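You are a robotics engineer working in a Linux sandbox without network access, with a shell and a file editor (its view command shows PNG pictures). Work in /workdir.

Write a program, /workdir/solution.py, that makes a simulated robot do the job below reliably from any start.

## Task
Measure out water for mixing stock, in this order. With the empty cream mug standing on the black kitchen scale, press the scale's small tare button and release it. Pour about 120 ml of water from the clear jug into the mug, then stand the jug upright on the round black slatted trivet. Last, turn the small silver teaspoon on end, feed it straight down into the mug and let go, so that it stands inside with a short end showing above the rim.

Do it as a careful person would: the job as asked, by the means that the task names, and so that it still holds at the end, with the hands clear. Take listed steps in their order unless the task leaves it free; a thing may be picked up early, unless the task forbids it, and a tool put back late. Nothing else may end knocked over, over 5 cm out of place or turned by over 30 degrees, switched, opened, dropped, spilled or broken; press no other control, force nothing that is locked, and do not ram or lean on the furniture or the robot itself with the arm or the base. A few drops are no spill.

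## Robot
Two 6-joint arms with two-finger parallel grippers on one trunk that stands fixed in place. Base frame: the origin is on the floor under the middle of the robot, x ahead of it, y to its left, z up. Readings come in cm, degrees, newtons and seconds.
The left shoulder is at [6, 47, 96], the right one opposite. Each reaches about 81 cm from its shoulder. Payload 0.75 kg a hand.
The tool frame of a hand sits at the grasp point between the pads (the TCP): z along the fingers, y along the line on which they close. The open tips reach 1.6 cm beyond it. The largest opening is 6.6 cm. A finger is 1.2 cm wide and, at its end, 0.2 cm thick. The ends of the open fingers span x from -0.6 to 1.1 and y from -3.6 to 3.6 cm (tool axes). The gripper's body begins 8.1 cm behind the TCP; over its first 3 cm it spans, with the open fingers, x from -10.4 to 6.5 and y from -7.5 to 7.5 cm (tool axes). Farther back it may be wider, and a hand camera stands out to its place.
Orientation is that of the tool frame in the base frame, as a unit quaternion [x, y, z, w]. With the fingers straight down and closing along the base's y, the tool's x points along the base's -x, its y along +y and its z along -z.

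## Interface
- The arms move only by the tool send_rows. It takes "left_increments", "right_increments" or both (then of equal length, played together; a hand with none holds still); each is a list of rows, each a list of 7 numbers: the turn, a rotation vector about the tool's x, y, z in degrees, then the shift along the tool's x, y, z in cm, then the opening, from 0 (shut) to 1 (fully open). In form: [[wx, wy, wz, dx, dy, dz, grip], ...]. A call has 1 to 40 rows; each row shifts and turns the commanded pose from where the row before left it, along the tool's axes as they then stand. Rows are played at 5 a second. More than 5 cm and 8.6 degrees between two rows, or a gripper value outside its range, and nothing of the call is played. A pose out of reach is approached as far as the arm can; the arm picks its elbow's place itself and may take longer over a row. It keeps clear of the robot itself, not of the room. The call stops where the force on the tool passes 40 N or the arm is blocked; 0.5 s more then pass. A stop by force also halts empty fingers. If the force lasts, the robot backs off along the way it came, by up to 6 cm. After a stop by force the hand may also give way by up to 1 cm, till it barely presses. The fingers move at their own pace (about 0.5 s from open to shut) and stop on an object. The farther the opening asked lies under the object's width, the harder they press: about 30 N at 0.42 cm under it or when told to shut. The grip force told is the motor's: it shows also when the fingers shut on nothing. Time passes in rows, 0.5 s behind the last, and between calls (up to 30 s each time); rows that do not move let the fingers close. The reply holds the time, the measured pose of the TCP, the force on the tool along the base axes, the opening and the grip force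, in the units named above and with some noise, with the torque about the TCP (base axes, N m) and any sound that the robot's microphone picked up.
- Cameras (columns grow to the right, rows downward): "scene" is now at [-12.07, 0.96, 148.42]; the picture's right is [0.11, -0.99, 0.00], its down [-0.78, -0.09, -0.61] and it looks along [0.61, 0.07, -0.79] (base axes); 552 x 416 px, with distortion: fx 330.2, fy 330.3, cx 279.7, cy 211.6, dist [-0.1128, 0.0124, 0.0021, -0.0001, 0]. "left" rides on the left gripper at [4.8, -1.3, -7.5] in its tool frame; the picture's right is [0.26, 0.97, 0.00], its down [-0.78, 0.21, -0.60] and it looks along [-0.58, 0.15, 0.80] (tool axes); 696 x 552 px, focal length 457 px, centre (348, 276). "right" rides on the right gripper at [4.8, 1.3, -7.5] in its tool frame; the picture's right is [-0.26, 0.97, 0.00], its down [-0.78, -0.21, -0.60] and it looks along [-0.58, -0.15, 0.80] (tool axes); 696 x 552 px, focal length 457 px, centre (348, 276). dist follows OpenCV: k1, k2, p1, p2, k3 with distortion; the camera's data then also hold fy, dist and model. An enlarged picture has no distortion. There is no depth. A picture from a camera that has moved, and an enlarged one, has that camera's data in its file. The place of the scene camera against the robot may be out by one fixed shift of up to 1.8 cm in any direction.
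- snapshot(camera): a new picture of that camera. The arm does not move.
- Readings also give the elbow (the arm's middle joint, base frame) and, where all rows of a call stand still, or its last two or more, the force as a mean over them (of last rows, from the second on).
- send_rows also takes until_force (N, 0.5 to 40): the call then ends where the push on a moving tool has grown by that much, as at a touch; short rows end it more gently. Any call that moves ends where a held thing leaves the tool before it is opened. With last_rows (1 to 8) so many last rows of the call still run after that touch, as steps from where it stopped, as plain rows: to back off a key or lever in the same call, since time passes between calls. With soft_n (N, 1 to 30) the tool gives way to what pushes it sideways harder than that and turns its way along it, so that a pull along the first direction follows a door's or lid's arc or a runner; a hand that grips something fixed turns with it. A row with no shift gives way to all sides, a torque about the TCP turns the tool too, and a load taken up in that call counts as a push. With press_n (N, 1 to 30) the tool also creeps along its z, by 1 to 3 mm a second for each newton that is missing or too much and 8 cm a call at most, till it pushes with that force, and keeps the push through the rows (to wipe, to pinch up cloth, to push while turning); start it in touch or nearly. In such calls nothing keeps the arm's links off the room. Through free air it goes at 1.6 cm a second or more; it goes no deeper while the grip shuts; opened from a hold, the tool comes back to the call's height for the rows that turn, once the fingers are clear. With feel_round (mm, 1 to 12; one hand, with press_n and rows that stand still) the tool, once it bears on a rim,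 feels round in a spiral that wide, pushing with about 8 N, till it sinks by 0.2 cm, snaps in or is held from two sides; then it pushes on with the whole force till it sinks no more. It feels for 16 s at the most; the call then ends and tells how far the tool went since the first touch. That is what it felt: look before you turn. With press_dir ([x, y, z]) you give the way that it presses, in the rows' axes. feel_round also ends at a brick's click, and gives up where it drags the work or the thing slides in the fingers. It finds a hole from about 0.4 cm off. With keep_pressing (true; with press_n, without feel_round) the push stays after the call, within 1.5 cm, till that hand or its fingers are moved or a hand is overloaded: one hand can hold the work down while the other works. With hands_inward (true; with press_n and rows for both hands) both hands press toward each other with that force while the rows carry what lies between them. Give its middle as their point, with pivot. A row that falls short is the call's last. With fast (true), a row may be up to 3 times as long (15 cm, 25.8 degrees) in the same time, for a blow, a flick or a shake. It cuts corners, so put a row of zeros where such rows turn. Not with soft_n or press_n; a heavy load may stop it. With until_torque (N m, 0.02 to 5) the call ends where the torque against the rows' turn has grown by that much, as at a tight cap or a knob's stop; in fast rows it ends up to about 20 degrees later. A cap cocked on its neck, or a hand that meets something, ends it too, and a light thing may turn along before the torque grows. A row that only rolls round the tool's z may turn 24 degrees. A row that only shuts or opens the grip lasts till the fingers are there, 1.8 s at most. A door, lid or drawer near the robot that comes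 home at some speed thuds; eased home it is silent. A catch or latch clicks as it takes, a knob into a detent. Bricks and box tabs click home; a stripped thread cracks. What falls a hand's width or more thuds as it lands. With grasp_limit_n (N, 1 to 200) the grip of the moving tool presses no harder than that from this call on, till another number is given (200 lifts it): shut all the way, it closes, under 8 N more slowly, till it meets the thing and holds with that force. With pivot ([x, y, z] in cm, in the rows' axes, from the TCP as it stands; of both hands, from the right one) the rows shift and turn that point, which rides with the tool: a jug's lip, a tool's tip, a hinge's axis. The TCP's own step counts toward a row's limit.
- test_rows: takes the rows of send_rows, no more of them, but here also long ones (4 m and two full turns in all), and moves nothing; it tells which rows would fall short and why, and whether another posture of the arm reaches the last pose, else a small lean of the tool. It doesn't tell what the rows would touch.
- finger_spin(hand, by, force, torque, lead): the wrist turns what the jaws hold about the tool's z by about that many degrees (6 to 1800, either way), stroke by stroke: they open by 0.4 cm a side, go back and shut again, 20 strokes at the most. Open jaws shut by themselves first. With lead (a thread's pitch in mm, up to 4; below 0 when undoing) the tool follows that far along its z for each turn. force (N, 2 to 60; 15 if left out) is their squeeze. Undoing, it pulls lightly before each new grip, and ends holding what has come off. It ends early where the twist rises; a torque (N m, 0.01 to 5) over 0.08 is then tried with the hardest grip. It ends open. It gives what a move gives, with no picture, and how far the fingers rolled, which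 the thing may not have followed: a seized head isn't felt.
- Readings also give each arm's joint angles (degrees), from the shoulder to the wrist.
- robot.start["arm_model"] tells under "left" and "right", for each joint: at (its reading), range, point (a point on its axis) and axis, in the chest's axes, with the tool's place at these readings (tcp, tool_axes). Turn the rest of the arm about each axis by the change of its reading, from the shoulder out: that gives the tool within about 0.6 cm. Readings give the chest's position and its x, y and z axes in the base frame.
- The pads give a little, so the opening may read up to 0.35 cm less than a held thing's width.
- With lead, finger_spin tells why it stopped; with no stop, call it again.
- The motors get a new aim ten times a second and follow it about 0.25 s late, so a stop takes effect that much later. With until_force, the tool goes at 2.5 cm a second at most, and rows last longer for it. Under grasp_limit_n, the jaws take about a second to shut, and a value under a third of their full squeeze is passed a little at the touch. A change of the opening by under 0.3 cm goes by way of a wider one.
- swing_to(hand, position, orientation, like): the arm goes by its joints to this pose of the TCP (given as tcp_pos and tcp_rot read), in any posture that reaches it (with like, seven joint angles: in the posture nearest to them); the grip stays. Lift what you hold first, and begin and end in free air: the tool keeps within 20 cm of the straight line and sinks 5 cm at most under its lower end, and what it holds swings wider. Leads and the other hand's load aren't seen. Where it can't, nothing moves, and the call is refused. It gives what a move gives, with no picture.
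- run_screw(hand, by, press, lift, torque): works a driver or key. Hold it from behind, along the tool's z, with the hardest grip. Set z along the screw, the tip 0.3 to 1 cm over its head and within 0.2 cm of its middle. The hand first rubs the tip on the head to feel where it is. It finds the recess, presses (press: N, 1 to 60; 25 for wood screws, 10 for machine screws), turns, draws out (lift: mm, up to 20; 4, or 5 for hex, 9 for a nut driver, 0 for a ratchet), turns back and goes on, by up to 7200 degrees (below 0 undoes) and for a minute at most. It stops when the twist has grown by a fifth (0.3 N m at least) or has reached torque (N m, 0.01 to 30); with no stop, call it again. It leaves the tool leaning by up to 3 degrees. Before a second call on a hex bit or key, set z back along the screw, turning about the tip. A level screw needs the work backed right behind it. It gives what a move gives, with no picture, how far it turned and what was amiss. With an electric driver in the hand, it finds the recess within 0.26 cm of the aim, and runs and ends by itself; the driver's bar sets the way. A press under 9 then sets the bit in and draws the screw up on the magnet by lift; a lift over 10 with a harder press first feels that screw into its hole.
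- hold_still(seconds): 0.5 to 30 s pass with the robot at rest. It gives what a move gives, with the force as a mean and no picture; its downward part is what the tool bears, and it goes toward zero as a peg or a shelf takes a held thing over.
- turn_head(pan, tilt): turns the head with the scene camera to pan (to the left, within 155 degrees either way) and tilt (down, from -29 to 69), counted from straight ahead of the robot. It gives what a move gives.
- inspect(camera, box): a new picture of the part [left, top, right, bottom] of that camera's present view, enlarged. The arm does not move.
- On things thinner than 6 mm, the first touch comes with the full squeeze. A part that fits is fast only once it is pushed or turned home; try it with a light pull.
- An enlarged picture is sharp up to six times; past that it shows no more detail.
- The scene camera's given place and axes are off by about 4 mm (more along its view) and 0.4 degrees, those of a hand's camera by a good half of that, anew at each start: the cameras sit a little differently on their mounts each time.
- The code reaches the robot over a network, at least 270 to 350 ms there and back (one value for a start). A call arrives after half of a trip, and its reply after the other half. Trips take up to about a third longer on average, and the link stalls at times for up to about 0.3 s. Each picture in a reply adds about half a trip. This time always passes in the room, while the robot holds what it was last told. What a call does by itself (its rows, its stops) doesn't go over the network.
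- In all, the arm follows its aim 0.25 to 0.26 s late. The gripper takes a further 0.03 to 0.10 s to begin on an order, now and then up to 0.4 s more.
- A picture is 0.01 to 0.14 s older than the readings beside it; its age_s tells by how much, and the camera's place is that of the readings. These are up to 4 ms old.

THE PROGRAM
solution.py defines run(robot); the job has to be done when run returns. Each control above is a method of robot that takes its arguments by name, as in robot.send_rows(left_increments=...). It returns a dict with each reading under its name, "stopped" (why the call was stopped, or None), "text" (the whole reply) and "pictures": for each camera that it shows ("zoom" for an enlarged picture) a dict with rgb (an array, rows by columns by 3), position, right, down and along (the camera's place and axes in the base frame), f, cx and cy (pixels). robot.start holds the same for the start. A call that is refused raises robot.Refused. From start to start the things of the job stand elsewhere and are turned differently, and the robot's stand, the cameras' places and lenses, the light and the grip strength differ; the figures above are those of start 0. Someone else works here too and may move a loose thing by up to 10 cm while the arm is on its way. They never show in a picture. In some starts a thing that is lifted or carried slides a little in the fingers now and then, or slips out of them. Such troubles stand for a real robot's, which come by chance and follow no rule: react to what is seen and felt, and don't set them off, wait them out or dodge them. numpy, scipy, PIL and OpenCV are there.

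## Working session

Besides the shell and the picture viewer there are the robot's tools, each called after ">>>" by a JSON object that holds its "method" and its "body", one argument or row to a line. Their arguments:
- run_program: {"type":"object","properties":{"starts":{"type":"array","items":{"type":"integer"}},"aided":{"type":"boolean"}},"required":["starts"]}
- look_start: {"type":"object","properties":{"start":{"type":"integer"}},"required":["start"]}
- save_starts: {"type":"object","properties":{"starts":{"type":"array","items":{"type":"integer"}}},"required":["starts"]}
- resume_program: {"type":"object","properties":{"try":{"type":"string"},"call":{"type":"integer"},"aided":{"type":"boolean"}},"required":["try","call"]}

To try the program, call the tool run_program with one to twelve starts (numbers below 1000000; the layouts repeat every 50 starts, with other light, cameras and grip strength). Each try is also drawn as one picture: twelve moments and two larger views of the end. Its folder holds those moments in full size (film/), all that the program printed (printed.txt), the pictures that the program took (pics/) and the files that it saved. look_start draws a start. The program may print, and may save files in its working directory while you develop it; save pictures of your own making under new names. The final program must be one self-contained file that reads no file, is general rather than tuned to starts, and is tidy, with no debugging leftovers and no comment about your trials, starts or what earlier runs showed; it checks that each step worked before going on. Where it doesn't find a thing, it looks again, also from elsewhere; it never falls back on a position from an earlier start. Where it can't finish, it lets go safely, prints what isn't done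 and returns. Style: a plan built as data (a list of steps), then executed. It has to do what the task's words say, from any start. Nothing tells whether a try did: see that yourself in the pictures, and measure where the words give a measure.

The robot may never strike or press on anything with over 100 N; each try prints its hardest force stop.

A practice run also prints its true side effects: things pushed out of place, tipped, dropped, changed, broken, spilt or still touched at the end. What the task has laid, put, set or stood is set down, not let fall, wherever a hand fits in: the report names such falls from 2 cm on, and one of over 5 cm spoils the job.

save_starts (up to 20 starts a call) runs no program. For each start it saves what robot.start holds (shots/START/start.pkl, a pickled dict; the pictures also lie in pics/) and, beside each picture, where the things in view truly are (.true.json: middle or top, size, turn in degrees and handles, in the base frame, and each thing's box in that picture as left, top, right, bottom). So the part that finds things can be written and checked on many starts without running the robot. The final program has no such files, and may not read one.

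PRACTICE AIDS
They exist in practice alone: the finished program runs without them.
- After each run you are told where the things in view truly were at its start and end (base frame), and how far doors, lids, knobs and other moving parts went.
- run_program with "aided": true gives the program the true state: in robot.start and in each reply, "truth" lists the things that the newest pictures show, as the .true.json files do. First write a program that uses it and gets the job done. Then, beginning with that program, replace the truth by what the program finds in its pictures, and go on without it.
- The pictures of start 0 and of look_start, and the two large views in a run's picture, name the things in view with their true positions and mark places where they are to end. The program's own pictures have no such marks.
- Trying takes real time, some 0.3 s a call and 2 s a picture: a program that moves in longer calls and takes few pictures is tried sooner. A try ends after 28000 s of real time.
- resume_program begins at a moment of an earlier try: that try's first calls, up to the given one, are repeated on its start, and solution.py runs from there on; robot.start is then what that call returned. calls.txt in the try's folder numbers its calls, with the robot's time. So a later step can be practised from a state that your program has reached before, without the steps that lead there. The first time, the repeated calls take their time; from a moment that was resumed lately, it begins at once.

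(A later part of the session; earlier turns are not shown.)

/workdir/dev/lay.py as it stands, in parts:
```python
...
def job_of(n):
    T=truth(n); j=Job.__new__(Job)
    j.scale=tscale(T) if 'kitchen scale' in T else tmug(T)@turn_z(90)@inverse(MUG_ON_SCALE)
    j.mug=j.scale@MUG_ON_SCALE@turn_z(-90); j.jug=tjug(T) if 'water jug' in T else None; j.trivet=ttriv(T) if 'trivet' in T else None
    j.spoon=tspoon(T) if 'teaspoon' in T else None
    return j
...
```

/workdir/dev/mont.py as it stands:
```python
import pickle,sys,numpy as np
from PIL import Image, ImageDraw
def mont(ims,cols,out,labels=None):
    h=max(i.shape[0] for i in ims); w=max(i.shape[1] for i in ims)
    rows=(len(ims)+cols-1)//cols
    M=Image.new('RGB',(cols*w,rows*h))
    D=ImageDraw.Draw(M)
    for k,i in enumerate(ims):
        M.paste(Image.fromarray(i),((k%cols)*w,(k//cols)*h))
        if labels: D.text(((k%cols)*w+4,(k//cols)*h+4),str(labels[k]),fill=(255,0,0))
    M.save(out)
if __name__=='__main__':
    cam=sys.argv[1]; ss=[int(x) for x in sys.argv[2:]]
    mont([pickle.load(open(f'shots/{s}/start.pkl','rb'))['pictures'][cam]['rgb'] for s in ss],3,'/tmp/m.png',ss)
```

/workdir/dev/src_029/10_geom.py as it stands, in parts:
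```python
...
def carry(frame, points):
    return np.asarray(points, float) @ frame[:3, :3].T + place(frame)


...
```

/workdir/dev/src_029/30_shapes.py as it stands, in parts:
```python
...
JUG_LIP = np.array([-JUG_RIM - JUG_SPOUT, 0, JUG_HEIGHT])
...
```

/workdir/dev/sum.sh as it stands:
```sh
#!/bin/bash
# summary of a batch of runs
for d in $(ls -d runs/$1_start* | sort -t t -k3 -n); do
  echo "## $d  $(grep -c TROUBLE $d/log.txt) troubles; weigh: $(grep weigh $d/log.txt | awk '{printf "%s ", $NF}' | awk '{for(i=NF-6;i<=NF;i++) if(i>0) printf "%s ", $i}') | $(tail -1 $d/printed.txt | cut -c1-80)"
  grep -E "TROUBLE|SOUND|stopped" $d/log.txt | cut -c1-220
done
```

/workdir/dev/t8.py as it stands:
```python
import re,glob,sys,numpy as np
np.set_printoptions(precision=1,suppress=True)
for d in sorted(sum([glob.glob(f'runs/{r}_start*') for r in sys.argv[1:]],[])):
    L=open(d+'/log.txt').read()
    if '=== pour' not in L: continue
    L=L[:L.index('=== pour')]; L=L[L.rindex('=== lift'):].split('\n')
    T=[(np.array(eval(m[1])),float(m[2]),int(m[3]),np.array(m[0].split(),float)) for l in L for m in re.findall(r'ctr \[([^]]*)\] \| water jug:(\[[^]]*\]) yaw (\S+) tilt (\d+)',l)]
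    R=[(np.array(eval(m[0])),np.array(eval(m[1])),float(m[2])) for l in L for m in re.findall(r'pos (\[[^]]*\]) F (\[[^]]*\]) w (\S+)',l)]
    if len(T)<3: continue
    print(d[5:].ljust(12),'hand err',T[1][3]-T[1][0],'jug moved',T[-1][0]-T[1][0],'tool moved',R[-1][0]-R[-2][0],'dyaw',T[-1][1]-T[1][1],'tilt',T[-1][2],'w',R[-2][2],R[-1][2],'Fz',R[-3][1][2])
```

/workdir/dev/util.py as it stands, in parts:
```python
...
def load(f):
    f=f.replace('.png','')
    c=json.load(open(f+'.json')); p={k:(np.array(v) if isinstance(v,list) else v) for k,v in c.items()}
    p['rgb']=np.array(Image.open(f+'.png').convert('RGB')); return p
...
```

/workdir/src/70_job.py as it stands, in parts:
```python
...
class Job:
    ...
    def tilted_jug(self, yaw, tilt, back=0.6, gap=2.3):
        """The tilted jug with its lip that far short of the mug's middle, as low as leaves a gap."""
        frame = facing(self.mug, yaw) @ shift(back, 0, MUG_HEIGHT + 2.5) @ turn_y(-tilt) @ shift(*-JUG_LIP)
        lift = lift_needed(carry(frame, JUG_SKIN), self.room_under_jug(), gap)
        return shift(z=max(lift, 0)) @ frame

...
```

>>> {"method": "run_program", "body": {
  "starts": [32,35,36,25,29,37,39,52,57,60,68,72],
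  "aided": true
}}

```text
start 32: the program ran to its end; ended at 271 s after 189 calls; force stops 0; side effects: none; picture: runs/030_start32/film.png
truly, at the start (base frame, cm): kitchen scale tare button middle [25.4, 2.6, 86.9], slid to -0.0 (shut 0.0, open 0.2); water jug middle [26.3, -16.8, 92.2], turned -59.0 degrees; mug middle [35.8, 6.3, 91.5], turned -90.0 degrees; trivet middle [51.2, -25.5, 85.9], turned -161.0 degrees; teaspoon middle [32.1, 34.5, 85.7], turned 99.0 degrees; mug top [35.8, 8.1, 87.5], turned -90.0 degrees; kitchen scale middle [34.0, 8.1, 85.9], turned -90.0 degrees
truly, at the end (base frame, cm): kitchen scale tare button middle [25.4, 2.6, 86.9], slid to -0.0 (shut 0.0, open 0.2); water jug middle [51.9, -27.1, 94.0], turned -96.0 degrees; mug middle [35.8, 6.3, 91.5], turned -90.0 degrees; trivet middle [51.2, -25.5, 85.9], turned -161.0 degrees; teaspoon middle [35.8, 5.8, 93.9], turned 98.0 degrees; heat knob middle [48.0, 40.8, 88.2], turned to -0.0 degrees (shut 0.0, open -250.0); sponge middle [59.0, -60.0, 92.6]; cooking pot middle [65.0, 40.0, 97.3], turned -105.0 degrees
truly, parts that move: kitchen scale tare button slides from 0 (shut) to 2 (open) mm: -0 at the start, -0 to 2 on the way, -0 at the end; heat knob turns from 0 (shut) to -250 (open) degrees: -0 at the start, -0 to -0 on the way, -0 at the end; packet drawer slides from 0 (shut) to 330 (open) mm: 0 at the start, 0 to 0 on the way, 0 at the end; kettle switch turns from 0 (shut) to 14 (open) degrees: 0 at the start, 0 to 0 on the way, 0 at the end; utensil drawer slides from 0 (shut) to 330 (open) mm: 0 at the start, 0 to 0 on the way, 0 at the end
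Done, with 121 g of water in the mug.

start 35: the program ran to its end; ended at 286 s after 205 calls; force stops 0; side effects: none; picture: runs/030_start35/film.png
truly, at the start (base frame, cm): kitchen scale tare button middle [30.4, 1.2, 86.9], slid to -0.0 (shut 0.0, open 0.2); water jug middle [30.8, -24.3, 92.2], turned -63.0 degrees; mug middle [40.8, 4.9, 91.5], turned -90.0 degrees; trivet middle [58.9, -16.2, 85.9], turned 25.0 degrees; teaspoon middle [37.3, 25.0, 85.7], turned 88.0 degrees; kitchen scale middle [39.0, 6.7, 85.9], turned -90.0 degrees; heat knob middle [53.0, 35.8, 88.2], turned to -0.0 degrees (shut 0.0, open -250.0)
truly, at the end (base frame, cm): kitchen scale tare button middle [30.4, 1.2, 86.9], slid to -0.0 (shut 0.0, open 0.2); water jug middle [59.5, -17.8, 94.0], turned -96.0 degrees; mug middle [40.8, 4.9, 91.5], turned -90.0 degrees; trivet middle [58.9, -16.2, 85.9], turned 25.0 degrees; teaspoon middle [39.2, 5.1, 94.0], turned 45.0 degrees; heat knob middle [53.0, 35.8, 88.2], turned to -0.0 degrees (shut 0.0, open -250.0)
truly, parts that move: kitchen scale tare button slides from 0 (shut) to 2 (open) mm: -0 at the start, -0 to 2 on the way, -0 at the end; heat knob turns from 0 (shut) to -250 (open) degrees: -0 at the start, -0 to -0 on the way, -0 at the end; packet drawer slides from 0 (shut) to 330 (open) mm: 0 at the start, 0 to 0 on the way, 0 at the end
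Done, with 118 g of water in the mug.

start 36: the program ran to its end; ended at 311 s after 210 calls; force stops 0; side effects: none; picture: runs/030_start36/film.png
truly, at the start (base frame, cm): kitchen scale tare button middle [30.4, -1.6, 86.9], slid to -0.0 (shut 0.0, open 0.2); water jug middle [33.1, -19.7, 92.2], turned -12.0 degrees; mug middle [40.8, 2.1, 91.5], turned -90.0 degrees; trivet middle [59.5, -25.4, 85.9], turned 66.0 degrees; teaspoon middle [30.9, 21.1, 85.7], turned 115.0 degrees; kitchen scale middle [39.0, 3.9, 85.9], turned -90.0 degrees; heat knob middle [53.0, 35.8, 88.2], turned to -0.0 degrees (shut 0.0, open -250.0)
truly, at the end (base frame, cm): kitchen scale tare button middle [30.4, -1.6, 86.9], slid to -0.0 (shut 0.0, open 0.2); water jug middle [59.8, -26.8, 94.0], turned -99.0 degrees; mug middle [40.8, 2.1, 91.5], turned -90.0 degrees; trivet middle [59.5, -25.4, 85.9], turned 66.0 degrees; teaspoon middle [42.8, 4.0, 93.8], turned 169.0 degrees; heat knob middle [53.0, 35.8, 88.2], turned to -0.0 degrees (shut 0.0, open -250.0)
truly, parts that move: kitchen scale tare button slides from 0 (shut) to 2 (open) mm: -0 at the start, -0 to 2 on the way, -0 at the end; heat knob turns from 0 (shut) to -250 (open) degrees: -0 at the start, -0 to -0 on the way, -0 at the end; packet drawer slides from 0 (shut) to 330 (open) mm: 0 at the start, 0 to 0 on the way, 0 at the end
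Done, with 118 g of water in the mug.

start 25: the program ran to its end; ended at 299 s after 200 calls; force stops 0; side effects: none; picture: runs/030_start25/film.png
truly, at the start (base frame, cm): kitchen scale tare button middle [27.7, -3.5, 86.9], slid to -0.0 (shut 0.0, open 0.2); water jug middle [36.4, -19.1, 92.2], turned 93.0 degrees; mug middle [38.1, 0.2, 91.5], turned -90.0 degrees; trivet middle [59.5, -14.6, 85.9], turned 82.0 degrees; teaspoon middle [37.7, 21.9, 85.7], turned -22.0 degrees; kitchen scale middle [36.3, 2.0, 85.9], turned -90.0 degrees
truly, at the end (base frame, cm): kitchen scale tare button middle [27.7, -3.5, 86.9], slid to -0.0 (shut 0.0, open 0.2); water jug middle [60.2, -16.1, 94.0], turned -94.0 degrees; mug middle [38.1, 0.2, 91.5], turned -90.0 degrees; trivet middle [59.5, -14.6, 85.9], turned 82.0 degrees; teaspoon middle [38.0, -0.2, 93.9], turned 105.0 degrees; heat knob middle [53.0, 40.8, 88.2], turned to -0.0 degrees (shut 0.0, open -250.0)
truly, parts that move: kitchen scale tare button slides from 0 (shut) to 2 (open) mm: -0 at the start, -0 to 2 on the way, -0 at the end; heat knob turns from 0 (shut) to -250 (open) degrees: -0 at the start, -0 to -0 on the way, -0 at the end; packet drawer slides from 0 (shut) to 330 (open) mm: 0 at the start, 0 to 0 on the way, 0 at the end
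Done, with 118 g of water in the mug.

start 29: the program ran to its end; ended at 270 s after 206 calls; force stops 0; side effects: none; picture: runs/030_start29/film.png
truly, at the start (base frame, cm): kitchen scale tare button middle [25.4, -3.3, 86.9], slid to -0.0 (shut 0.0, open 0.2); water jug middle [26.6, -19.1, 92.2], turned -106.0 degrees; mug middle [35.8, 0.4, 91.5], turned -90.0 degrees; trivet middle [51.5, -28.3, 85.9], turned 177.0 degrees; teaspoon middle [28.4, 20.4, 85.7], turned 106.0 degrees; kitchen scale middle [34.0, 2.2, 85.9], turned -90.0 degrees; heat knob middle [48.0, 35.8, 88.2], turned to -0.0 degrees (shut 0.0, open -250.0); cooking pot middle [65.0, 35.0, 97.3], turned -105.0 degrees; shrimp middle [62.4, 29.9, 94.2], turned -86.0 degrees; shrimp middle [65.0, 34.4, 93.6], turned -89.0 degrees; tomato piece middle [64.4, 32.5, 93.2], turned -165.0 degrees; onion piece middle [66.5, 38.1, 93.1], turned -111.0 degrees; tomato piece middle [66.9, 38.9, 93.2], turned -129.0 degrees
truly, at the end (base frame, cm): kitchen scale tare button middle [25.4, -3.3, 86.9], slid to -0.0 (shut 0.0, open 0.2); water jug middle [52.0, -30.0, 94.0], turned -96.0 degrees; mug middle [35.8, 0.4, 91.5], turned -90.0 degrees; trivet middle [51.5, -28.3, 85.9], turned 177.0 degrees; teaspoon middle [35.1, 0.2, 93.9], turned 78.0 degrees; heat knob middle [48.0, 35.8, 88.2], turned to -0.0 degrees (shut 0.0, open -250.0); cooking pot middle [65.0, 35.0, 97.3], turned -105.0 degrees; sponge middle [59.0, -65.0, 92.6]
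truly, parts that move: kitchen scale tare button slides from 0 (shut) to 2 (open) mm: -0 at the start, -0 to 2 on the way, -0 at the end; heat knob turns from 0 (shut) to -250 (open) degrees: -0 at the start, -0 to -0 on the way, -0 at the end; packet drawer slides from 0 (shut) to 330 (open) mm: 0 at the start, 0 to 0 on the way, 0 at the end
Done, with 118 g of water in the mug.

start 37: the program ran to its end; ended at 309 s after 206 calls; force stops 0; side effects: none; picture: runs/030_start37/film.png
truly, at the start (base frame, cm): kitchen scale tare button middle [32.5, -3.5, 86.9], slid to -0.0 (shut 0.0, open 0.2); water jug middle [40.6, -17.7, 92.2], turned 104.0 degrees; mug middle [42.9, 0.2, 91.5], turned -90.0 degrees; trivet middle [65.0, -25.3, 85.9], turned -2.0 degrees; teaspoon middle [38.1, 29.6, 85.7], turned -41.0 degrees; kitchen scale middle [41.1, 2.0, 85.9], turned -90.0 degrees; heat knob middle [58.0, 40.8, 88.2], turned to -0.0 degrees (shut 0.0, open -250.0)
truly, at the end (base frame, cm): kitchen scale tare button middle [32.5, -3.5, 86.9], slid to -0.0 (shut 0.0, open 0.2); water jug middle [66.4, -26.8, 94.0], turned -106.0 degrees; mug middle [42.9, 0.2, 91.5], turned -90.0 degrees; trivet middle [65.0, -25.3, 85.9], turned -2.0 degrees; teaspoon middle [43.5, -0.1, 93.9], turned 110.0 degrees; heat knob middle [58.0, 40.8, 88.2], turned to -0.0 degrees (shut 0.0, open -250.0)
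truly, parts that move: kitchen scale tare button slides from 0 (shut) to 2 (open) mm: -0 at the start, -0 to 2 on the way, -0 at the end; heat knob turns from 0 (shut) to -250 (open) degrees: -0 at the start, -0 to -0 on the way, -0 at the end; packet drawer slides from 0 (shut) to 330 (open) mm: 0 at the start, 0 to 0 on the way, 0 at the end; kettle switch turns from 0 (shut) to 14 (open) degrees: 0 at the start, 0 to 0 on the way, 0 at the end; utensil drawer slides from 0 (shut) to 330 (open) mm: 0 at the start, 0 to 0 on the way, 0 at the end
Done, with 118 g of water in the mug.

start 39: the program ran to its end; ended at 261 s after 179 calls; force stops 0; side effects: none; picture: runs/030_start39/film.png
truly, at the start (base frame, cm): kitchen scale tare button middle [25.4, 8.2, 86.9], slid to -0.0 (shut 0.0, open 0.2); water jug middle [39.4, -18.2, 92.2], turned -98.0 degrees; mug middle [35.8, 11.9, 91.5], turned -90.0 degrees; trivet middle [57.8, -12.3, 85.9], turned 178.0 degrees; teaspoon middle [33.2, 38.1, 85.7], turned -121.0 degrees; mug top [35.8, 13.7, 87.5], turned -90.0 degrees; kitchen scale middle [34.0, 13.7, 85.9], turned -90.0 degrees; sponge middle [59.0, -55.0, 92.6]; heat knob middle [48.0, 45.8, 88.2], turned to -0.0 degrees (shut 0.0, open -250.0)
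truly, at the end (base frame, cm): kitchen scale tare button middle [25.4, 8.2, 86.9], slid to -0.0 (shut 0.0, open 0.2); water jug middle [58.6, -13.7, 94.0], turned -96.0 degrees; mug middle [35.8, 11.9, 91.5], turned -90.0 degrees; trivet middle [57.8, -12.3, 85.9], turned 178.0 degrees; teaspoon middle [36.1, 11.6, 93.8], turned 81.0 degrees; heat knob middle [48.0, 45.8, 88.2], turned to -0.0 degrees (shut 0.0, open -250.0); sponge middle [59.0, -55.0, 92.6]; cooking pot middle [65.0, 45.0, 97.3], turned -105.0 degrees; kitchen scale middle [34.0, 13.7, 85.9], turned -90.0 degrees
truly, parts that move: kitchen scale tare button slides from 0 (shut) to 2 (open) mm: -0 at the start, -0 to 2 on the way, -0 at the end; heat knob turns from 0 (shut) to -250 (open) degrees: -0 at the start, -0 to -0 on the way, -0 at the end; packet drawer slides from 0 (shut) to 330 (open) mm: 0 at the start, 0 to 0 on the way, 0 at the end; utensil drawer slides from 0 (shut) to 330 (open) mm: 0 at the start, 0 to 0 on the way, 0 at the end
Done, with 121 g of water in the mug.

start 52: the program ran to its end; ended at 285 s after 189 calls; force stops 0; side effects: none; picture: runs/030_start52/film.png
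truly, at the start (base frame, cm): kitchen scale tare button middle [30.4, 1.0, 86.9], slid to -0.0 (shut 0.0, open 0.2); water jug middle [34.2, -19.7, 92.2], turned -38.0 degrees; mug middle [40.8, 4.7, 91.5], turned -90.0 degrees; trivet middle [59.8, -19.2, 85.9], turned 44.0 degrees; teaspoon middle [38.6, 27.9, 85.7], turned 151.0 degrees; kitchen scale middle [39.0, 6.5, 85.9], turned -90.0 degrees; sponge middle [64.0, -60.0, 92.6]
truly, at the end (base frame, cm): kitchen scale tare button middle [30.4, 1.0, 86.9], slid to -0.0 (shut 0.0, open 0.2); water jug middle [60.3, -20.3, 94.0], turned -94.0 degrees; mug middle [40.8, 4.7, 91.5], turned -90.0 degrees; trivet middle [59.8, -19.2, 85.9], turned 44.0 degrees; teaspoon middle [40.0, 4.4, 93.9], turned 73.0 degrees; heat knob middle [53.0, 40.8, 88.2], turned to -0.0 degrees (shut 0.0, open -250.0)
truly, parts that move: kitchen scale tare button slides from 0 (shut) to 2 (open) mm: -0 at the start, -0 to 2 on the way, -0 at the end; heat knob turns from 0 (shut) to -250 (open) degrees: -0 at the start, -0 to -0 on the way, -0 at the end; packet drawer slides from 0 (shut) to 330 (open) mm: 0 at the start, 0 to 0 on the way, 0 at the end
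Done, with 119 g of water in the mug.

start 57: the program ran to its end; ended at 316 s after 209 calls; force stops 0; side effects: none; picture: runs/030_start57/film.png
truly, at the start (base frame, cm): kitchen scale tare button middle [28.9, 1.5, 86.9], slid to -0.0 (shut 0.0, open 0.2); water jug middle [36.7, -21.7, 92.2], turned 85.0 degrees; mug middle [39.3, 5.2, 91.5], turned -90.0 degrees; trivet middle [58.0, -22.4, 85.9], turned 82.0 degrees; teaspoon middle [40.5, 29.7, 85.7], turned -129.0 degrees; kitchen scale middle [37.5, 7.0, 85.9], turned -90.0 degrees
truly, at the end (base frame, cm): kitchen scale tare button middle [28.9, 1.5, 86.9], slid to -0.0 (shut 0.0, open 0.2); water jug middle [59.0, -23.9, 94.0], turned -95.0 degrees; mug middle [39.3, 5.2, 91.5], turned -90.0 degrees; trivet middle [58.0, -22.4, 85.9], turned 82.0 degrees; teaspoon middle [39.4, 4.9, 93.8], turned 89.0 degrees; heat knob middle [58.0, 45.8, 88.2], turned to -0.0 degrees (shut 0.0, open -250.0)
truly, parts that move: kitchen scale tare button slides from 0 (shut) to 2 (open) mm: -0 at the start, -0 to 2 on the way, -0 at the end; heat knob turns from 0 (shut) to -250 (open) degrees: -0 at the start, -0 to -0 on the way, -0 at the end; packet drawer slides from 0 (shut) to 330 (open) mm: 0 at the start, 0 to 0 on the way, 0 at the end
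Could not pick up the teaspoon: the hand's camera does not show the thing where it was.
Done, with 117 g of water in the mug.

start 60: the program ran to its end; ended at 263 s after 180 calls; force stops 0; side effects: none; picture: runs/030_start60/film.png
truly, at the start (base frame, cm): water jug middle [31.3, -18.6, 92.2], turned -89.0 degrees; mug middle [34.0, 0.2, 91.5], turned -90.0 degrees; trivet middle [51.7, -20.7, 85.9], turned -32.0 degrees; teaspoon middle [36.3, 34.1, 85.7], turned 176.0 degrees; kitchen scale middle [32.2, 2.0, 85.9], turned -90.0 degrees; heat knob middle [53.0, 40.8, 88.2], turned to -0.0 degrees (shut 0.0, open -250.0)
truly, at the end (base frame, cm): kitchen scale tare button middle [23.6, -3.5, 86.9], slid to -0.0 (shut 0.0, open 0.2); water jug middle [52.3, -22.3, 94.0], turned -96.0 degrees; mug middle [34.0, 0.2, 91.5], turned -90.0 degrees; trivet middle [51.7, -20.7, 85.9], turned -32.0 degrees; teaspoon middle [35.3, 0.1, 93.9], turned 107.0 degrees; heat knob middle [53.0, 40.8, 88.2], turned to -0.0 degrees (shut 0.0, open -250.0)
truly, parts that move: heat knob turns from 0 (shut) to -250 (open) degrees: -0 at the start, -0 to -0 on the way, -0 at the end; kitchen scale tare button slides from 0 (shut) to 2 (open) mm: -0 at the start, -0 to 2 on the way, -0 at the end; packet drawer slides from 0 (shut) to 330 (open) mm: 0 at the start, 0 to 0 on the way, 0 at the end; utensil drawer slides from 0 (shut) to 330 (open) mm: 0 at the start, 0 to 0 on the way, 0 at the end
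Done, with 118 g of water in the mug.

start 68: the program ran to its end; ended at 294 s after 198 calls; force stops 0; side effects: none; picture: runs/030_start68/film.png
truly, at the start (base frame, cm): kitchen scale tare button middle [26.6, -3.5, 86.9], slid to -0.0 (shut 0.0, open 0.2); water jug middle [33.7, -18.8, 92.2], turned -17.0 degrees; mug middle [37.0, 0.2, 91.5], turned -90.0 degrees; trivet middle [54.8, -20.4, 85.9], turned -2.0 degrees; teaspoon middle [44.2, 17.6, 85.7], turned -136.0 degrees; kitchen scale middle [35.2, 2.0, 85.9], turned -90.0 degrees
truly, at the end (base frame, cm): kitchen scale tare button middle [26.6, -3.5, 86.9], slid to -0.0 (shut 0.0, open 0.2); water jug middle [55.7, -21.9, 94.0], turned -96.0 degrees; mug middle [37.0, 0.2, 91.5], turned -90.0 degrees; trivet middle [54.8, -20.4, 85.9], turned -2.0 degrees; teaspoon middle [37.7, 0.0, 93.9], turned 106.0 degrees; heat knob middle [53.0, 40.8, 88.2], turned to -0.0 degrees (shut 0.0, open -250.0)
truly, parts that move: kitchen scale tare button slides from 0 (shut) to 2 (open) mm: -0 at the start, -0 to 2 on the way, -0 at the end; heat knob turns from 0 (shut) to -250 (open) degrees: -0 at the start, -0 to -0 on the way, -0 at the end; packet drawer slides from 0 (shut) to 330 (open) mm: 0 at the start, 0 to 0 on the way, 0 at the end
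Done, with 119 g of water in the mug.

start 72: the program ran to its end; ended at 303 s after 200 calls; force stops 0; side effects: none; picture: runs/030_start72/film.png
truly, at the start (base frame, cm): kitchen scale tare button middle [26.4, -3.5, 86.9], slid to -0.0 (shut 0.0, open 0.2); water jug middle [33.9, -19.1, 92.2], turned -148.0 degrees; mug middle [36.8, 0.2, 91.5], turned -90.0 degrees; trivet middle [56.4, -20.2, 85.9], turned -102.0 degrees; teaspoon middle [42.0, 29.8, 85.7], turned 163.0 degrees; kitchen scale middle [35.0, 2.0, 85.9], turned -90.0 degrees
truly, at the end (base frame, cm): kitchen scale tare button middle [26.4, -3.5, 86.9], slid to -0.0 (shut 0.0, open 0.2); water jug middle [56.5, -21.6, 94.0], turned -94.0 degrees; mug middle [36.8, 0.2, 91.5], turned -90.0 degrees; trivet middle [56.4, -20.2, 85.9], turned -102.0 degrees; teaspoon middle [36.7, -0.1, 93.8], turned 100.0 degrees; heat knob middle [53.0, 40.8, 88.2], turned to -0.0 degrees (shut 0.0, open -250.0)
truly, parts that move: kitchen scale tare button slides from 0 (shut) to 2 (open) mm: -0 at the start, -0 to 2 on the way, -0 at the end; heat knob turns from 0 (shut) to -250 (open) degrees: -0 at the start, -0 to -0 on the way, -0 at the end; packet drawer slides from 0 (shut) to 330 (open) mm: 0 at the start, 0 to 0 on the way, 0 at the end
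Done, with 117 g of water in the mug.
```

```bash
cd /workdir && dev/sum.sh 030; python3 dev/t8.py 030; ls runs/030_start32/film; cat runs/030_start32/printed.txt
```

```text
## runs/030_start25  0 troubles; weigh: 118 118 118 118 118 157 142  | Done, with 118 g of water in the mug.
## runs/030_start29  0 troubles; weigh: 118 118 118 118 118 263 142  | Done, with 118 g of water in the mug.
## runs/030_start32  0 troubles; weigh: 121 121 121 121 121 289 145  | Done, with 121 g of water in the mug.
## runs/030_start35  0 troubles; weigh: 118 118 118 118 118 542 142  | Done, with 118 g of water in the mug.
## runs/030_start36  0 troubles; weigh: 118 118 118 118 118 248 142  | Done, with 118 g of water in the mug.
## runs/030_start37  0 troubles; weigh: 119 118 118 118 118 151 142  | Done, with 118 g of water in the mug.
## runs/030_start39  0 troubles; weigh: 121 121 121 121 121 287 145  | Done, with 121 g of water in the mug.
## runs/030_start52  0 troubles; weigh: 119 119 119 119 119 216 143  | Done, with 119 g of water in the mug.
## runs/030_start57  1 troubles; weigh: 117 117 118 118 117 404 141  | Done, with 117 g of water in the mug.
[158 227.3] TROUBLE the hand's camera does not show the thing where it was
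## runs/030_start60  0 troubles; weigh: 118 118 119 118 118 243 142  | Done, with 118 g of water in the mug.
## runs/030_start68  0 troubles; weigh: 119 119 119 119 119 353 143  | Done, with 119 g of water in the mug.
## runs/030_start72  0 troubles; weigh: 117 117 117 117 117 280 141  | Done, with 117 g of water in the mug.
030_start25  hand err [-0.1  0.1  0. ] jug moved [-0.4 -0.7  1.6] tool moved [-0.2 -0.4  2.2] dyaw 0.0 tilt 5 w 0.48 0.51 Fz 4.9
030_start29  hand err [0.1 2.4 1.5] jug moved [ 1.4 -1.5  1. ] tool moved [-0.2 -0.9  2.5] dyaw 1.0 tilt 10 w 1.06 1.22 Fz 8.4
030_start32  hand err [-0.9 -1.7 -1.7] jug moved [-0.7 -1.   2. ] tool moved [-0.2 -0.4  2.3] dyaw 2.0 tilt 4 w 0.5 0.47 Fz 3.1
030_start35  hand err [1.1 2.  1.9] jug moved [ 1.9 -1.3  0.6] tool moved [-0.2 -1.1  1.6] dyaw 2.0 tilt 6 w 1.09 1.01 Fz 21.1
030_start36  hand err [ 0.2 -2.  -0.6] jug moved [-0.3 -1.2  2. ] tool moved [-0.2 -0.5  2.2] dyaw -1.0 tilt 3 w 0.49 0.43 Fz 4.3
030_start37  hand err [-0.2  1.7  1. ] jug moved [-0.1 -0.4  0.8] tool moved [-0.2 -0.5  1.9] dyaw 2.0 tilt 7 w 0.84 0.89 Fz 4.4
030_start39  hand err [ 0.3 -1.5 -0.3] jug moved [ 0.1 -1.1  1.1] tool moved [-0.1 -0.7  1.3] dyaw 1.0 tilt 3 w 0.52 0.52 Fz 4.8
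030_start52  hand err [-0.4  1.6  0.4] jug moved [ 0.3 -0.5  2.1] tool moved [-0.2 -0.6  2.3] dyaw -1.0 tilt 3 w 0.48 0.44 Fz 3.3
030_start57  hand err [ 1.4 -0.6  1. ] jug moved [ 1.2 -1.1  1.9] tool moved [-0.1 -0.7  2.2] dyaw 2.0 tilt 3 w 0.61 0.61 Fz 3.6
030_start60  hand err [ 1.2 -0.8  0.6] jug moved [-0.1 -1.1  2.1] tool moved [-0.1 -0.9  2.1] dyaw 0.0 tilt 2 w 0.51 0.5 Fz -0.2
030_start68  hand err [ 1.2 -1.1  0.9] jug moved [-0.4 -1.   2.2] tool moved [-0.3 -0.6  2.1] dyaw 2.0 tilt 5 w 0.55 0.49 Fz 7.0
030_start72  hand err [ 0.6 -0.9  0.3] jug moved [ 0.3 -0.9  2. ] tool moved [-0.1 -0.6  2.1] dyaw 1.0 tilt 3 w 0.53 0.53 Fz 3.7
00_0s.png
01_15s.png
02_31s.png
03_54s.png
04_73s.png
05_91s.png
06_123s.png
07_144s.png
08_171s.png
09_201s.png
10_240s.png
11_271s.png
Done, with 121 g of water in the mug.
```

```bash
cd /workdir && python3 - <<'E'
import glob,pickle,cv2,numpy as np,sys
sys.path.insert(0,'dev')
from mont import mont
from PIL import Image
ims=[];names=[]
for d in sorted(glob.glob('runs/030_start*')):
    im=np.array(Image.open(d+'/film.png').convert('RGB')); names.append(d[-7:])
    if not ims: print(im.shape)
    f=[f for f in pickle.load(open(d+'/fits.pkl','rb')) if f['nm']=='panel'][-1]
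    ims.append(cv2.resize(cv2.imdecode(f['jpg'],1),None,fx=0.85,fy=0.85))
mont(ims,4,'/tmp/m.png',names)
E
grep -n -A14 "=== lift the jug" runs/030_start35/log.txt | cut -c1-250
```

```text
(1000, 1280, 3)
43:[ 45  82.0] === lift the jug
44-[ 46  89.6]   right rows 25 pos [15.96, -27.31, 99.67] F [-2.9, 2.2, 7.2] w 6.58 q [109.1, -2.5, 0.0, 136.7, -53.9, 100.9, 144.1]  
45-[ 47  90.6]   right rows 1 pos [15.78, -27.52, 98.71] F [-0.7, 2.7, 6.9] w 6.58 q [109.3, -2.0, 0.0, 137.4, -52.6, 99.3, 144.2]  
46-[ 48  90.6] fit#12 jug m=0.54 at [ 30.7 -20.   87. ] yaw -105 lean 2 moved [1.4 2.4 1.7] [ 0.1  1.6 -0.2] ctr [ 30.2 -21.8  94.2] | water jug:[29.4, -24.3, 92.2] yaw -106.0 tilt 0 z [85.0, 99.5]
47-[ 49  93.6]   right rows 6 pos [21.37, -27.8, 98.49] F [-4.1, 13.3, -4.5] w 6.58 q [96.9, -4.0, 0.0, 140.5, -61.6, 91.7, 140.2]  
48-[ 50  94.6]   right rows 1 pos [21.62, -27.89, 98.82] F [-4.1, 11.7, -4.9] w 6.58 q [96.6, -5.4, 0.0, 141.1, -62.5, 91.2, 140.8]  
49-[ 51  94.6] fit#13 jug m=0.55 at [ 31.  -20.6  86.9] yaw -106 lean 1 moved [ 0.2 -0.5 -0.1] [ 0.  -0.3 -0.2] ctr [ 30.5 -22.3  94.1] | water jug:[29.4, -24.3, 92.2] yaw -106.0 tilt 0 z [85.0, 99.5]
50-[ 52  97.3]   right rows 4 pos [24.54, -29.03, 97.94] F [-1.7, 9.5, -1.0] w 2.98 q [89.5, -5.9, 0.0, 143.9, -67.2, 86.0, 141.6]  
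51-[ 53  99.3]   right rows 6 pos [29.3, -30.25, 96.73] F [-5.4, 3.3, 9.2] w 2.97 q [77.0, -4.9, 0.0, 146.2, -77.1, 77.0, 143.2]  
52-[ 54 100.3]   right rows 1 pos [29.53, -30.09, 96.67] F [-5.6, -2.9, 17.7] w 2.95 q [76.8, -4.1, 0.0, 146.3, -78.2, 77.0, 145.1]  
53-[ 55 101.3]   right rows 1 pos [29.54, -30.11, 96.68] F [-7.0, -5.5, 21.1] w 2.95 q [76.8, -4.1, 0.0, 146.3, -78.2, 77.1, 145.1]  
54-[ 56 103.6]   right rows 3 pos [29.56, -30.09, 96.7] F [-6.0, -2.0, 21.8] w 1.09 q [76.8, -4.0, 0.0, 146.2, -78.3, 77.1, 144.9]  
55-[ 57 106.0]   right rows 8 pos [29.35, -31.15, 98.27] F [1.5, 11.7, -11.9] w 1.01 q [76.2, -9.6, 0.0, 146.3, -75.8, 77.4, 134.4]  
56-[ 58 106.0] fit#14 jug m=0.69 at [ 30.7 -24.6  85.8] yaw -107 lean 5 moved [ 1.6  0.3 -0.3] [ 1.8 -0.1 -2.5] ctr [ 30.3 -25.6  93.2] | water jug:[31.3, -25.6, 92.8] yaw -104.0 tilt 6 z [84.7, 101.0]
57-[ 58 106.0] fit#15 jug m=0.76 at [ 30.9 -24.7  85.4] yaw -104 lean 5 moved [ 2.5  0.  -0.6] [ 0.9 -0.6  0.6] ctr [ 30.8 -25.7  92.8] | water jug:[31.3, -25.6, 92.8] yaw -104.0 tilt 6 z [84.7, 101.0]
```

View /tmp/m.png

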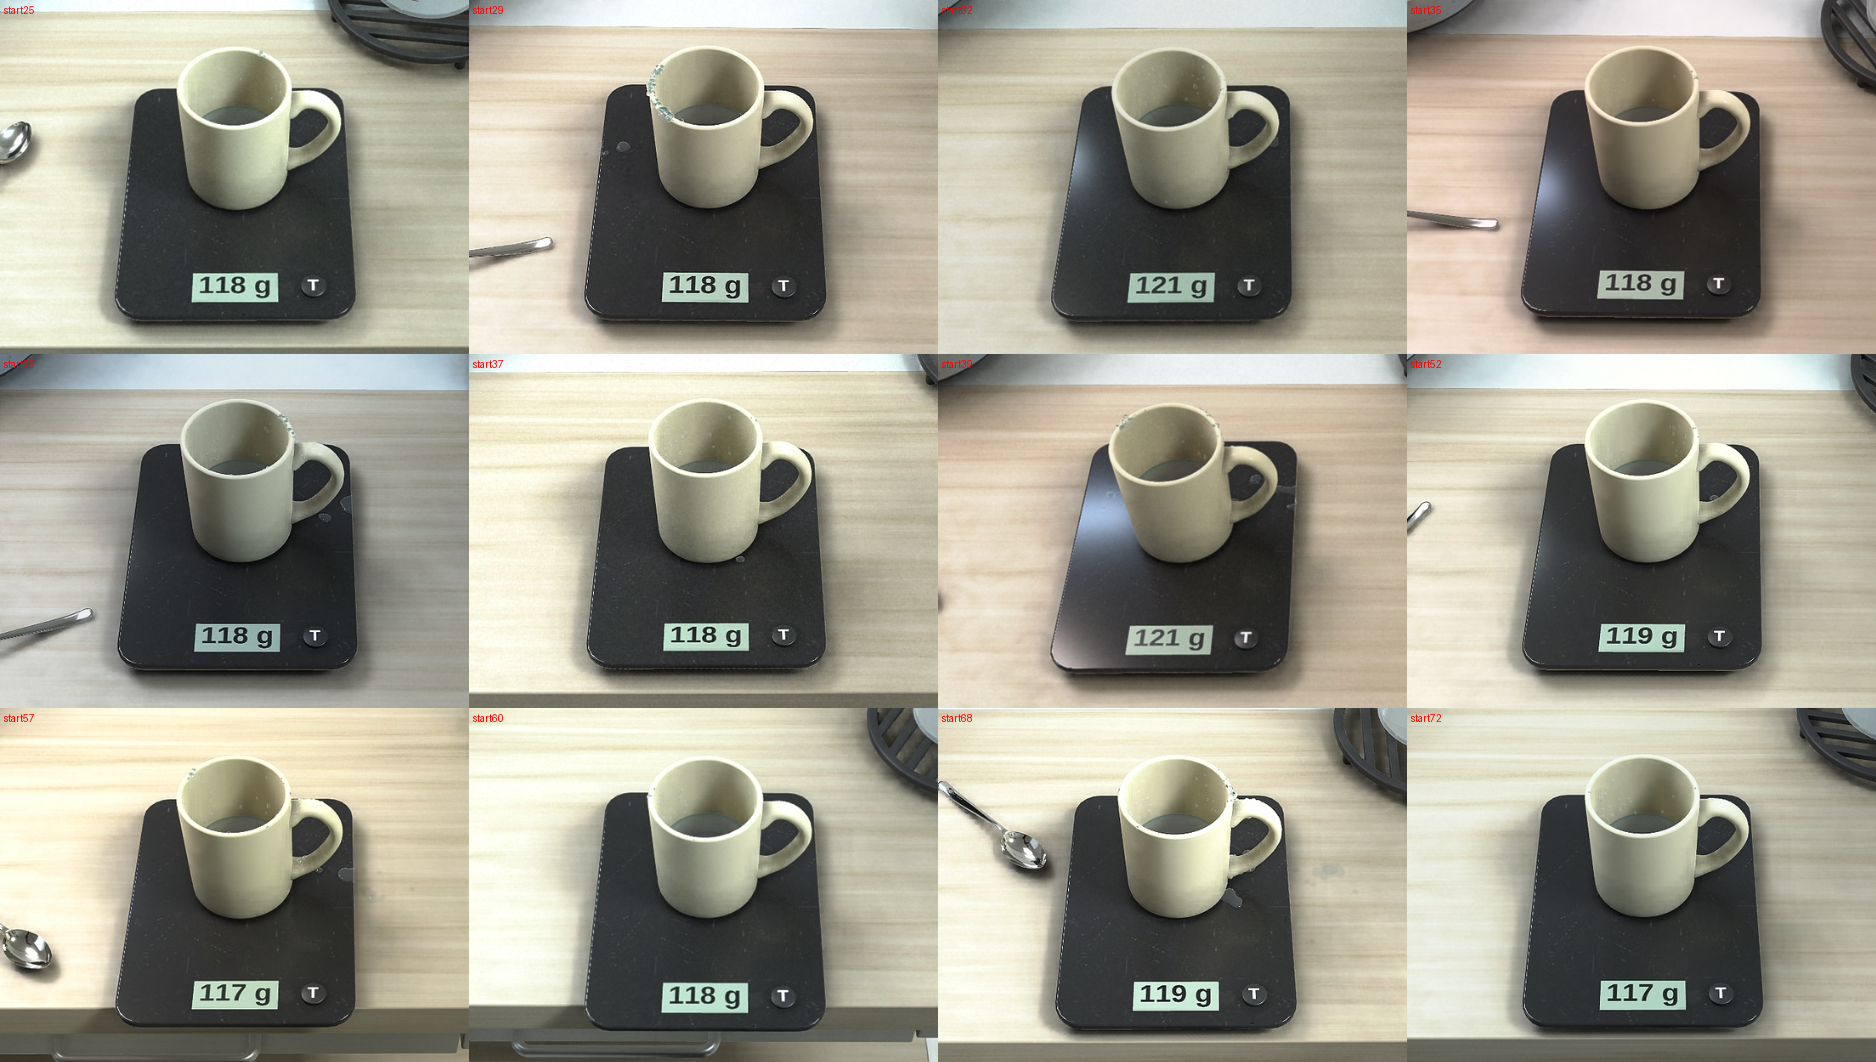

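View /workdir/runs/030_start35/film.png

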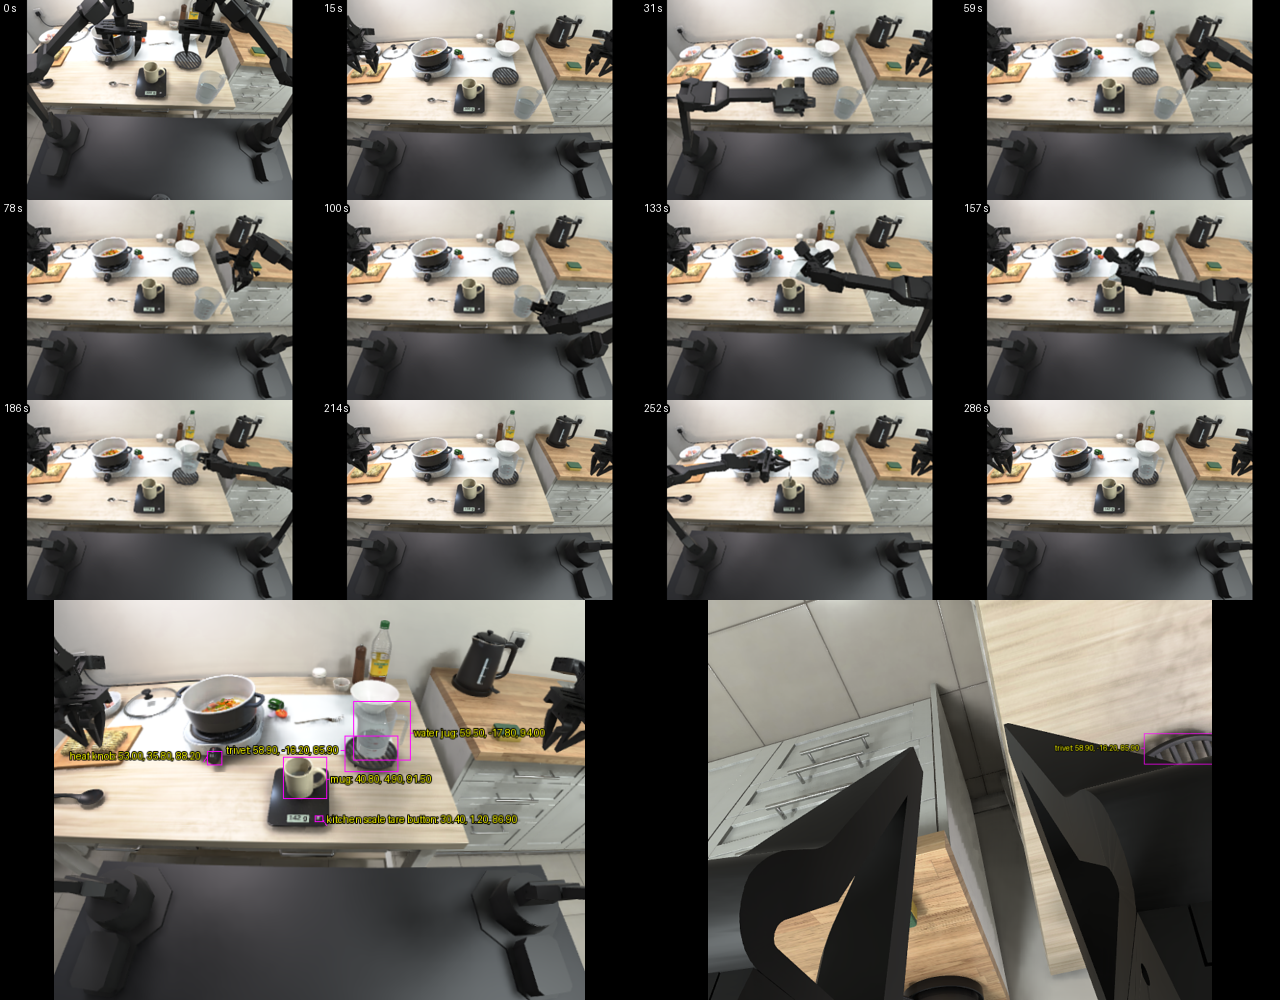

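```bash
cd /workdir && cat > /tmp/t10.py <<'E'
__name__='x'
exec(open('dev/lay.py').read())
j=job_of(35)
for tilt in (52,56,60,66):
    print(tilt,[(gap,back,round(carry(j.tilted_jug(-78,tilt,back,gap),JUG_LIP)[2]-96.3,1)) for gap in (2.3,1.6,1.0) for back in (0,0.6,1.2)])
E
python3 /tmp/t10.py; ls runs/028_start36/*.jpg | grep "/p" | head -60 | tr '\n' ' '; for s in 68 36 29; do echo; echo $s; awk '/=== pour/{f=1} /=== stand the jug/{f=0} f' runs/030_start$s/log.txt | awk '/weigh/{printf "%s ", $NF} /right rows/{printf "T "}'; done
```

```text
52 [(2.3, 0, np.float64(4.8)), (2.3, 0.6, np.float64(4.3)), (2.3, 1.2, np.float64(4.0)), (1.6, 0, np.float64(3.9)), (1.6, 0.6, np.float64(3.5)), (1.6, 1.2, np.float64(3.1)), (1.0, 0, np.float64(3.1)), (1.0, 0.6, np.float64(2.7)), (1.0, 1.2, np.float64(2.5))]
56 [(2.3, 0, np.float64(4.0)), (2.3, 0.6, np.float64(3.6)), (2.3, 1.2, np.float64(3.3)), (1.6, 0, np.float64(3.1)), (1.6, 0.6, np.float64(2.8)), (1.6, 1.2, np.float64(2.5)), (1.0, 0, np.float64(2.5)), (1.0, 0.6, np.float64(2.5)), (1.0, 1.2, np.float64(2.5))]
60 [(2.3, 0, np.float64(3.4)), (2.3, 0.6, np.float64(3.1)), (2.3, 1.2, np.float64(2.8)), (1.6, 0, np.float64(2.6)), (1.6, 0.6, np.float64(2.5)), (1.6, 1.2, np.float64(2.5)), (1.0, 0, np.float64(2.5)), (1.0, 0.6, np.float64(2.5)), (1.0, 1.2, np.float64(2.5))]
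66 [(2.3, 0, np.float64(2.7)), (2.3, 0.6, np.float64(2.5)), (2.3, 1.2, np.float64(2.5)), (1.6, 0, np.float64(2.5)), (1.6, 0.6, np.float64(2.5)), (1.6, 1.2, np.float64(2.5)), (1.0, 0, np.float64(2.5)), (1.0, 0.6, np.float64(2.5)), (1.0, 1.2, np.float64(2.5))]

68
T 0 0 T 0 T 0 T 0 T 0 T 0 T 0 T 0 T 0 T 2 7 11 13 T 18 19 T 25 29 33 36 T 45 48 51 54 57 59 T 68 72 75 78 81 84 86 88 90 92 94 95 T 98 98 T 100 100 T 102 102 T 104 106 107 T 111 113 115 117 118 T 119 T 
36
T 0 0 T 0 T 0 T 0 T 0 T 0 T 0 T 0 T 0 T 3 6 9 T 16 20 24 26 T 34 37 T 46 51 55 58 61 65 67 T 74 76 T 82 85 87 89 90 T 95 98 100 102 103 T 107 108 T 112 112 T 115 117 118 T 118 T 
29
T 0 0 T 0 T 0 T 0 T 0 T 0 T 0 T 0 T 0 T 0 T 0 T 0 T 0 T 0 T 0 T 0 T 0 T 0 T 0 T 0 T 0 T 0 T 4 9 12 T 19 23 26 T 35 39 42 47 50 52 T 60 64 67 70 72 T 78 80 82 84 85 T 90 91 T 96 99 101 103 104 T 109 111 112 T 116 118 119 T 118 T ls: cannot access 'runs/028_start36/*.jpg': No such file or directory
```

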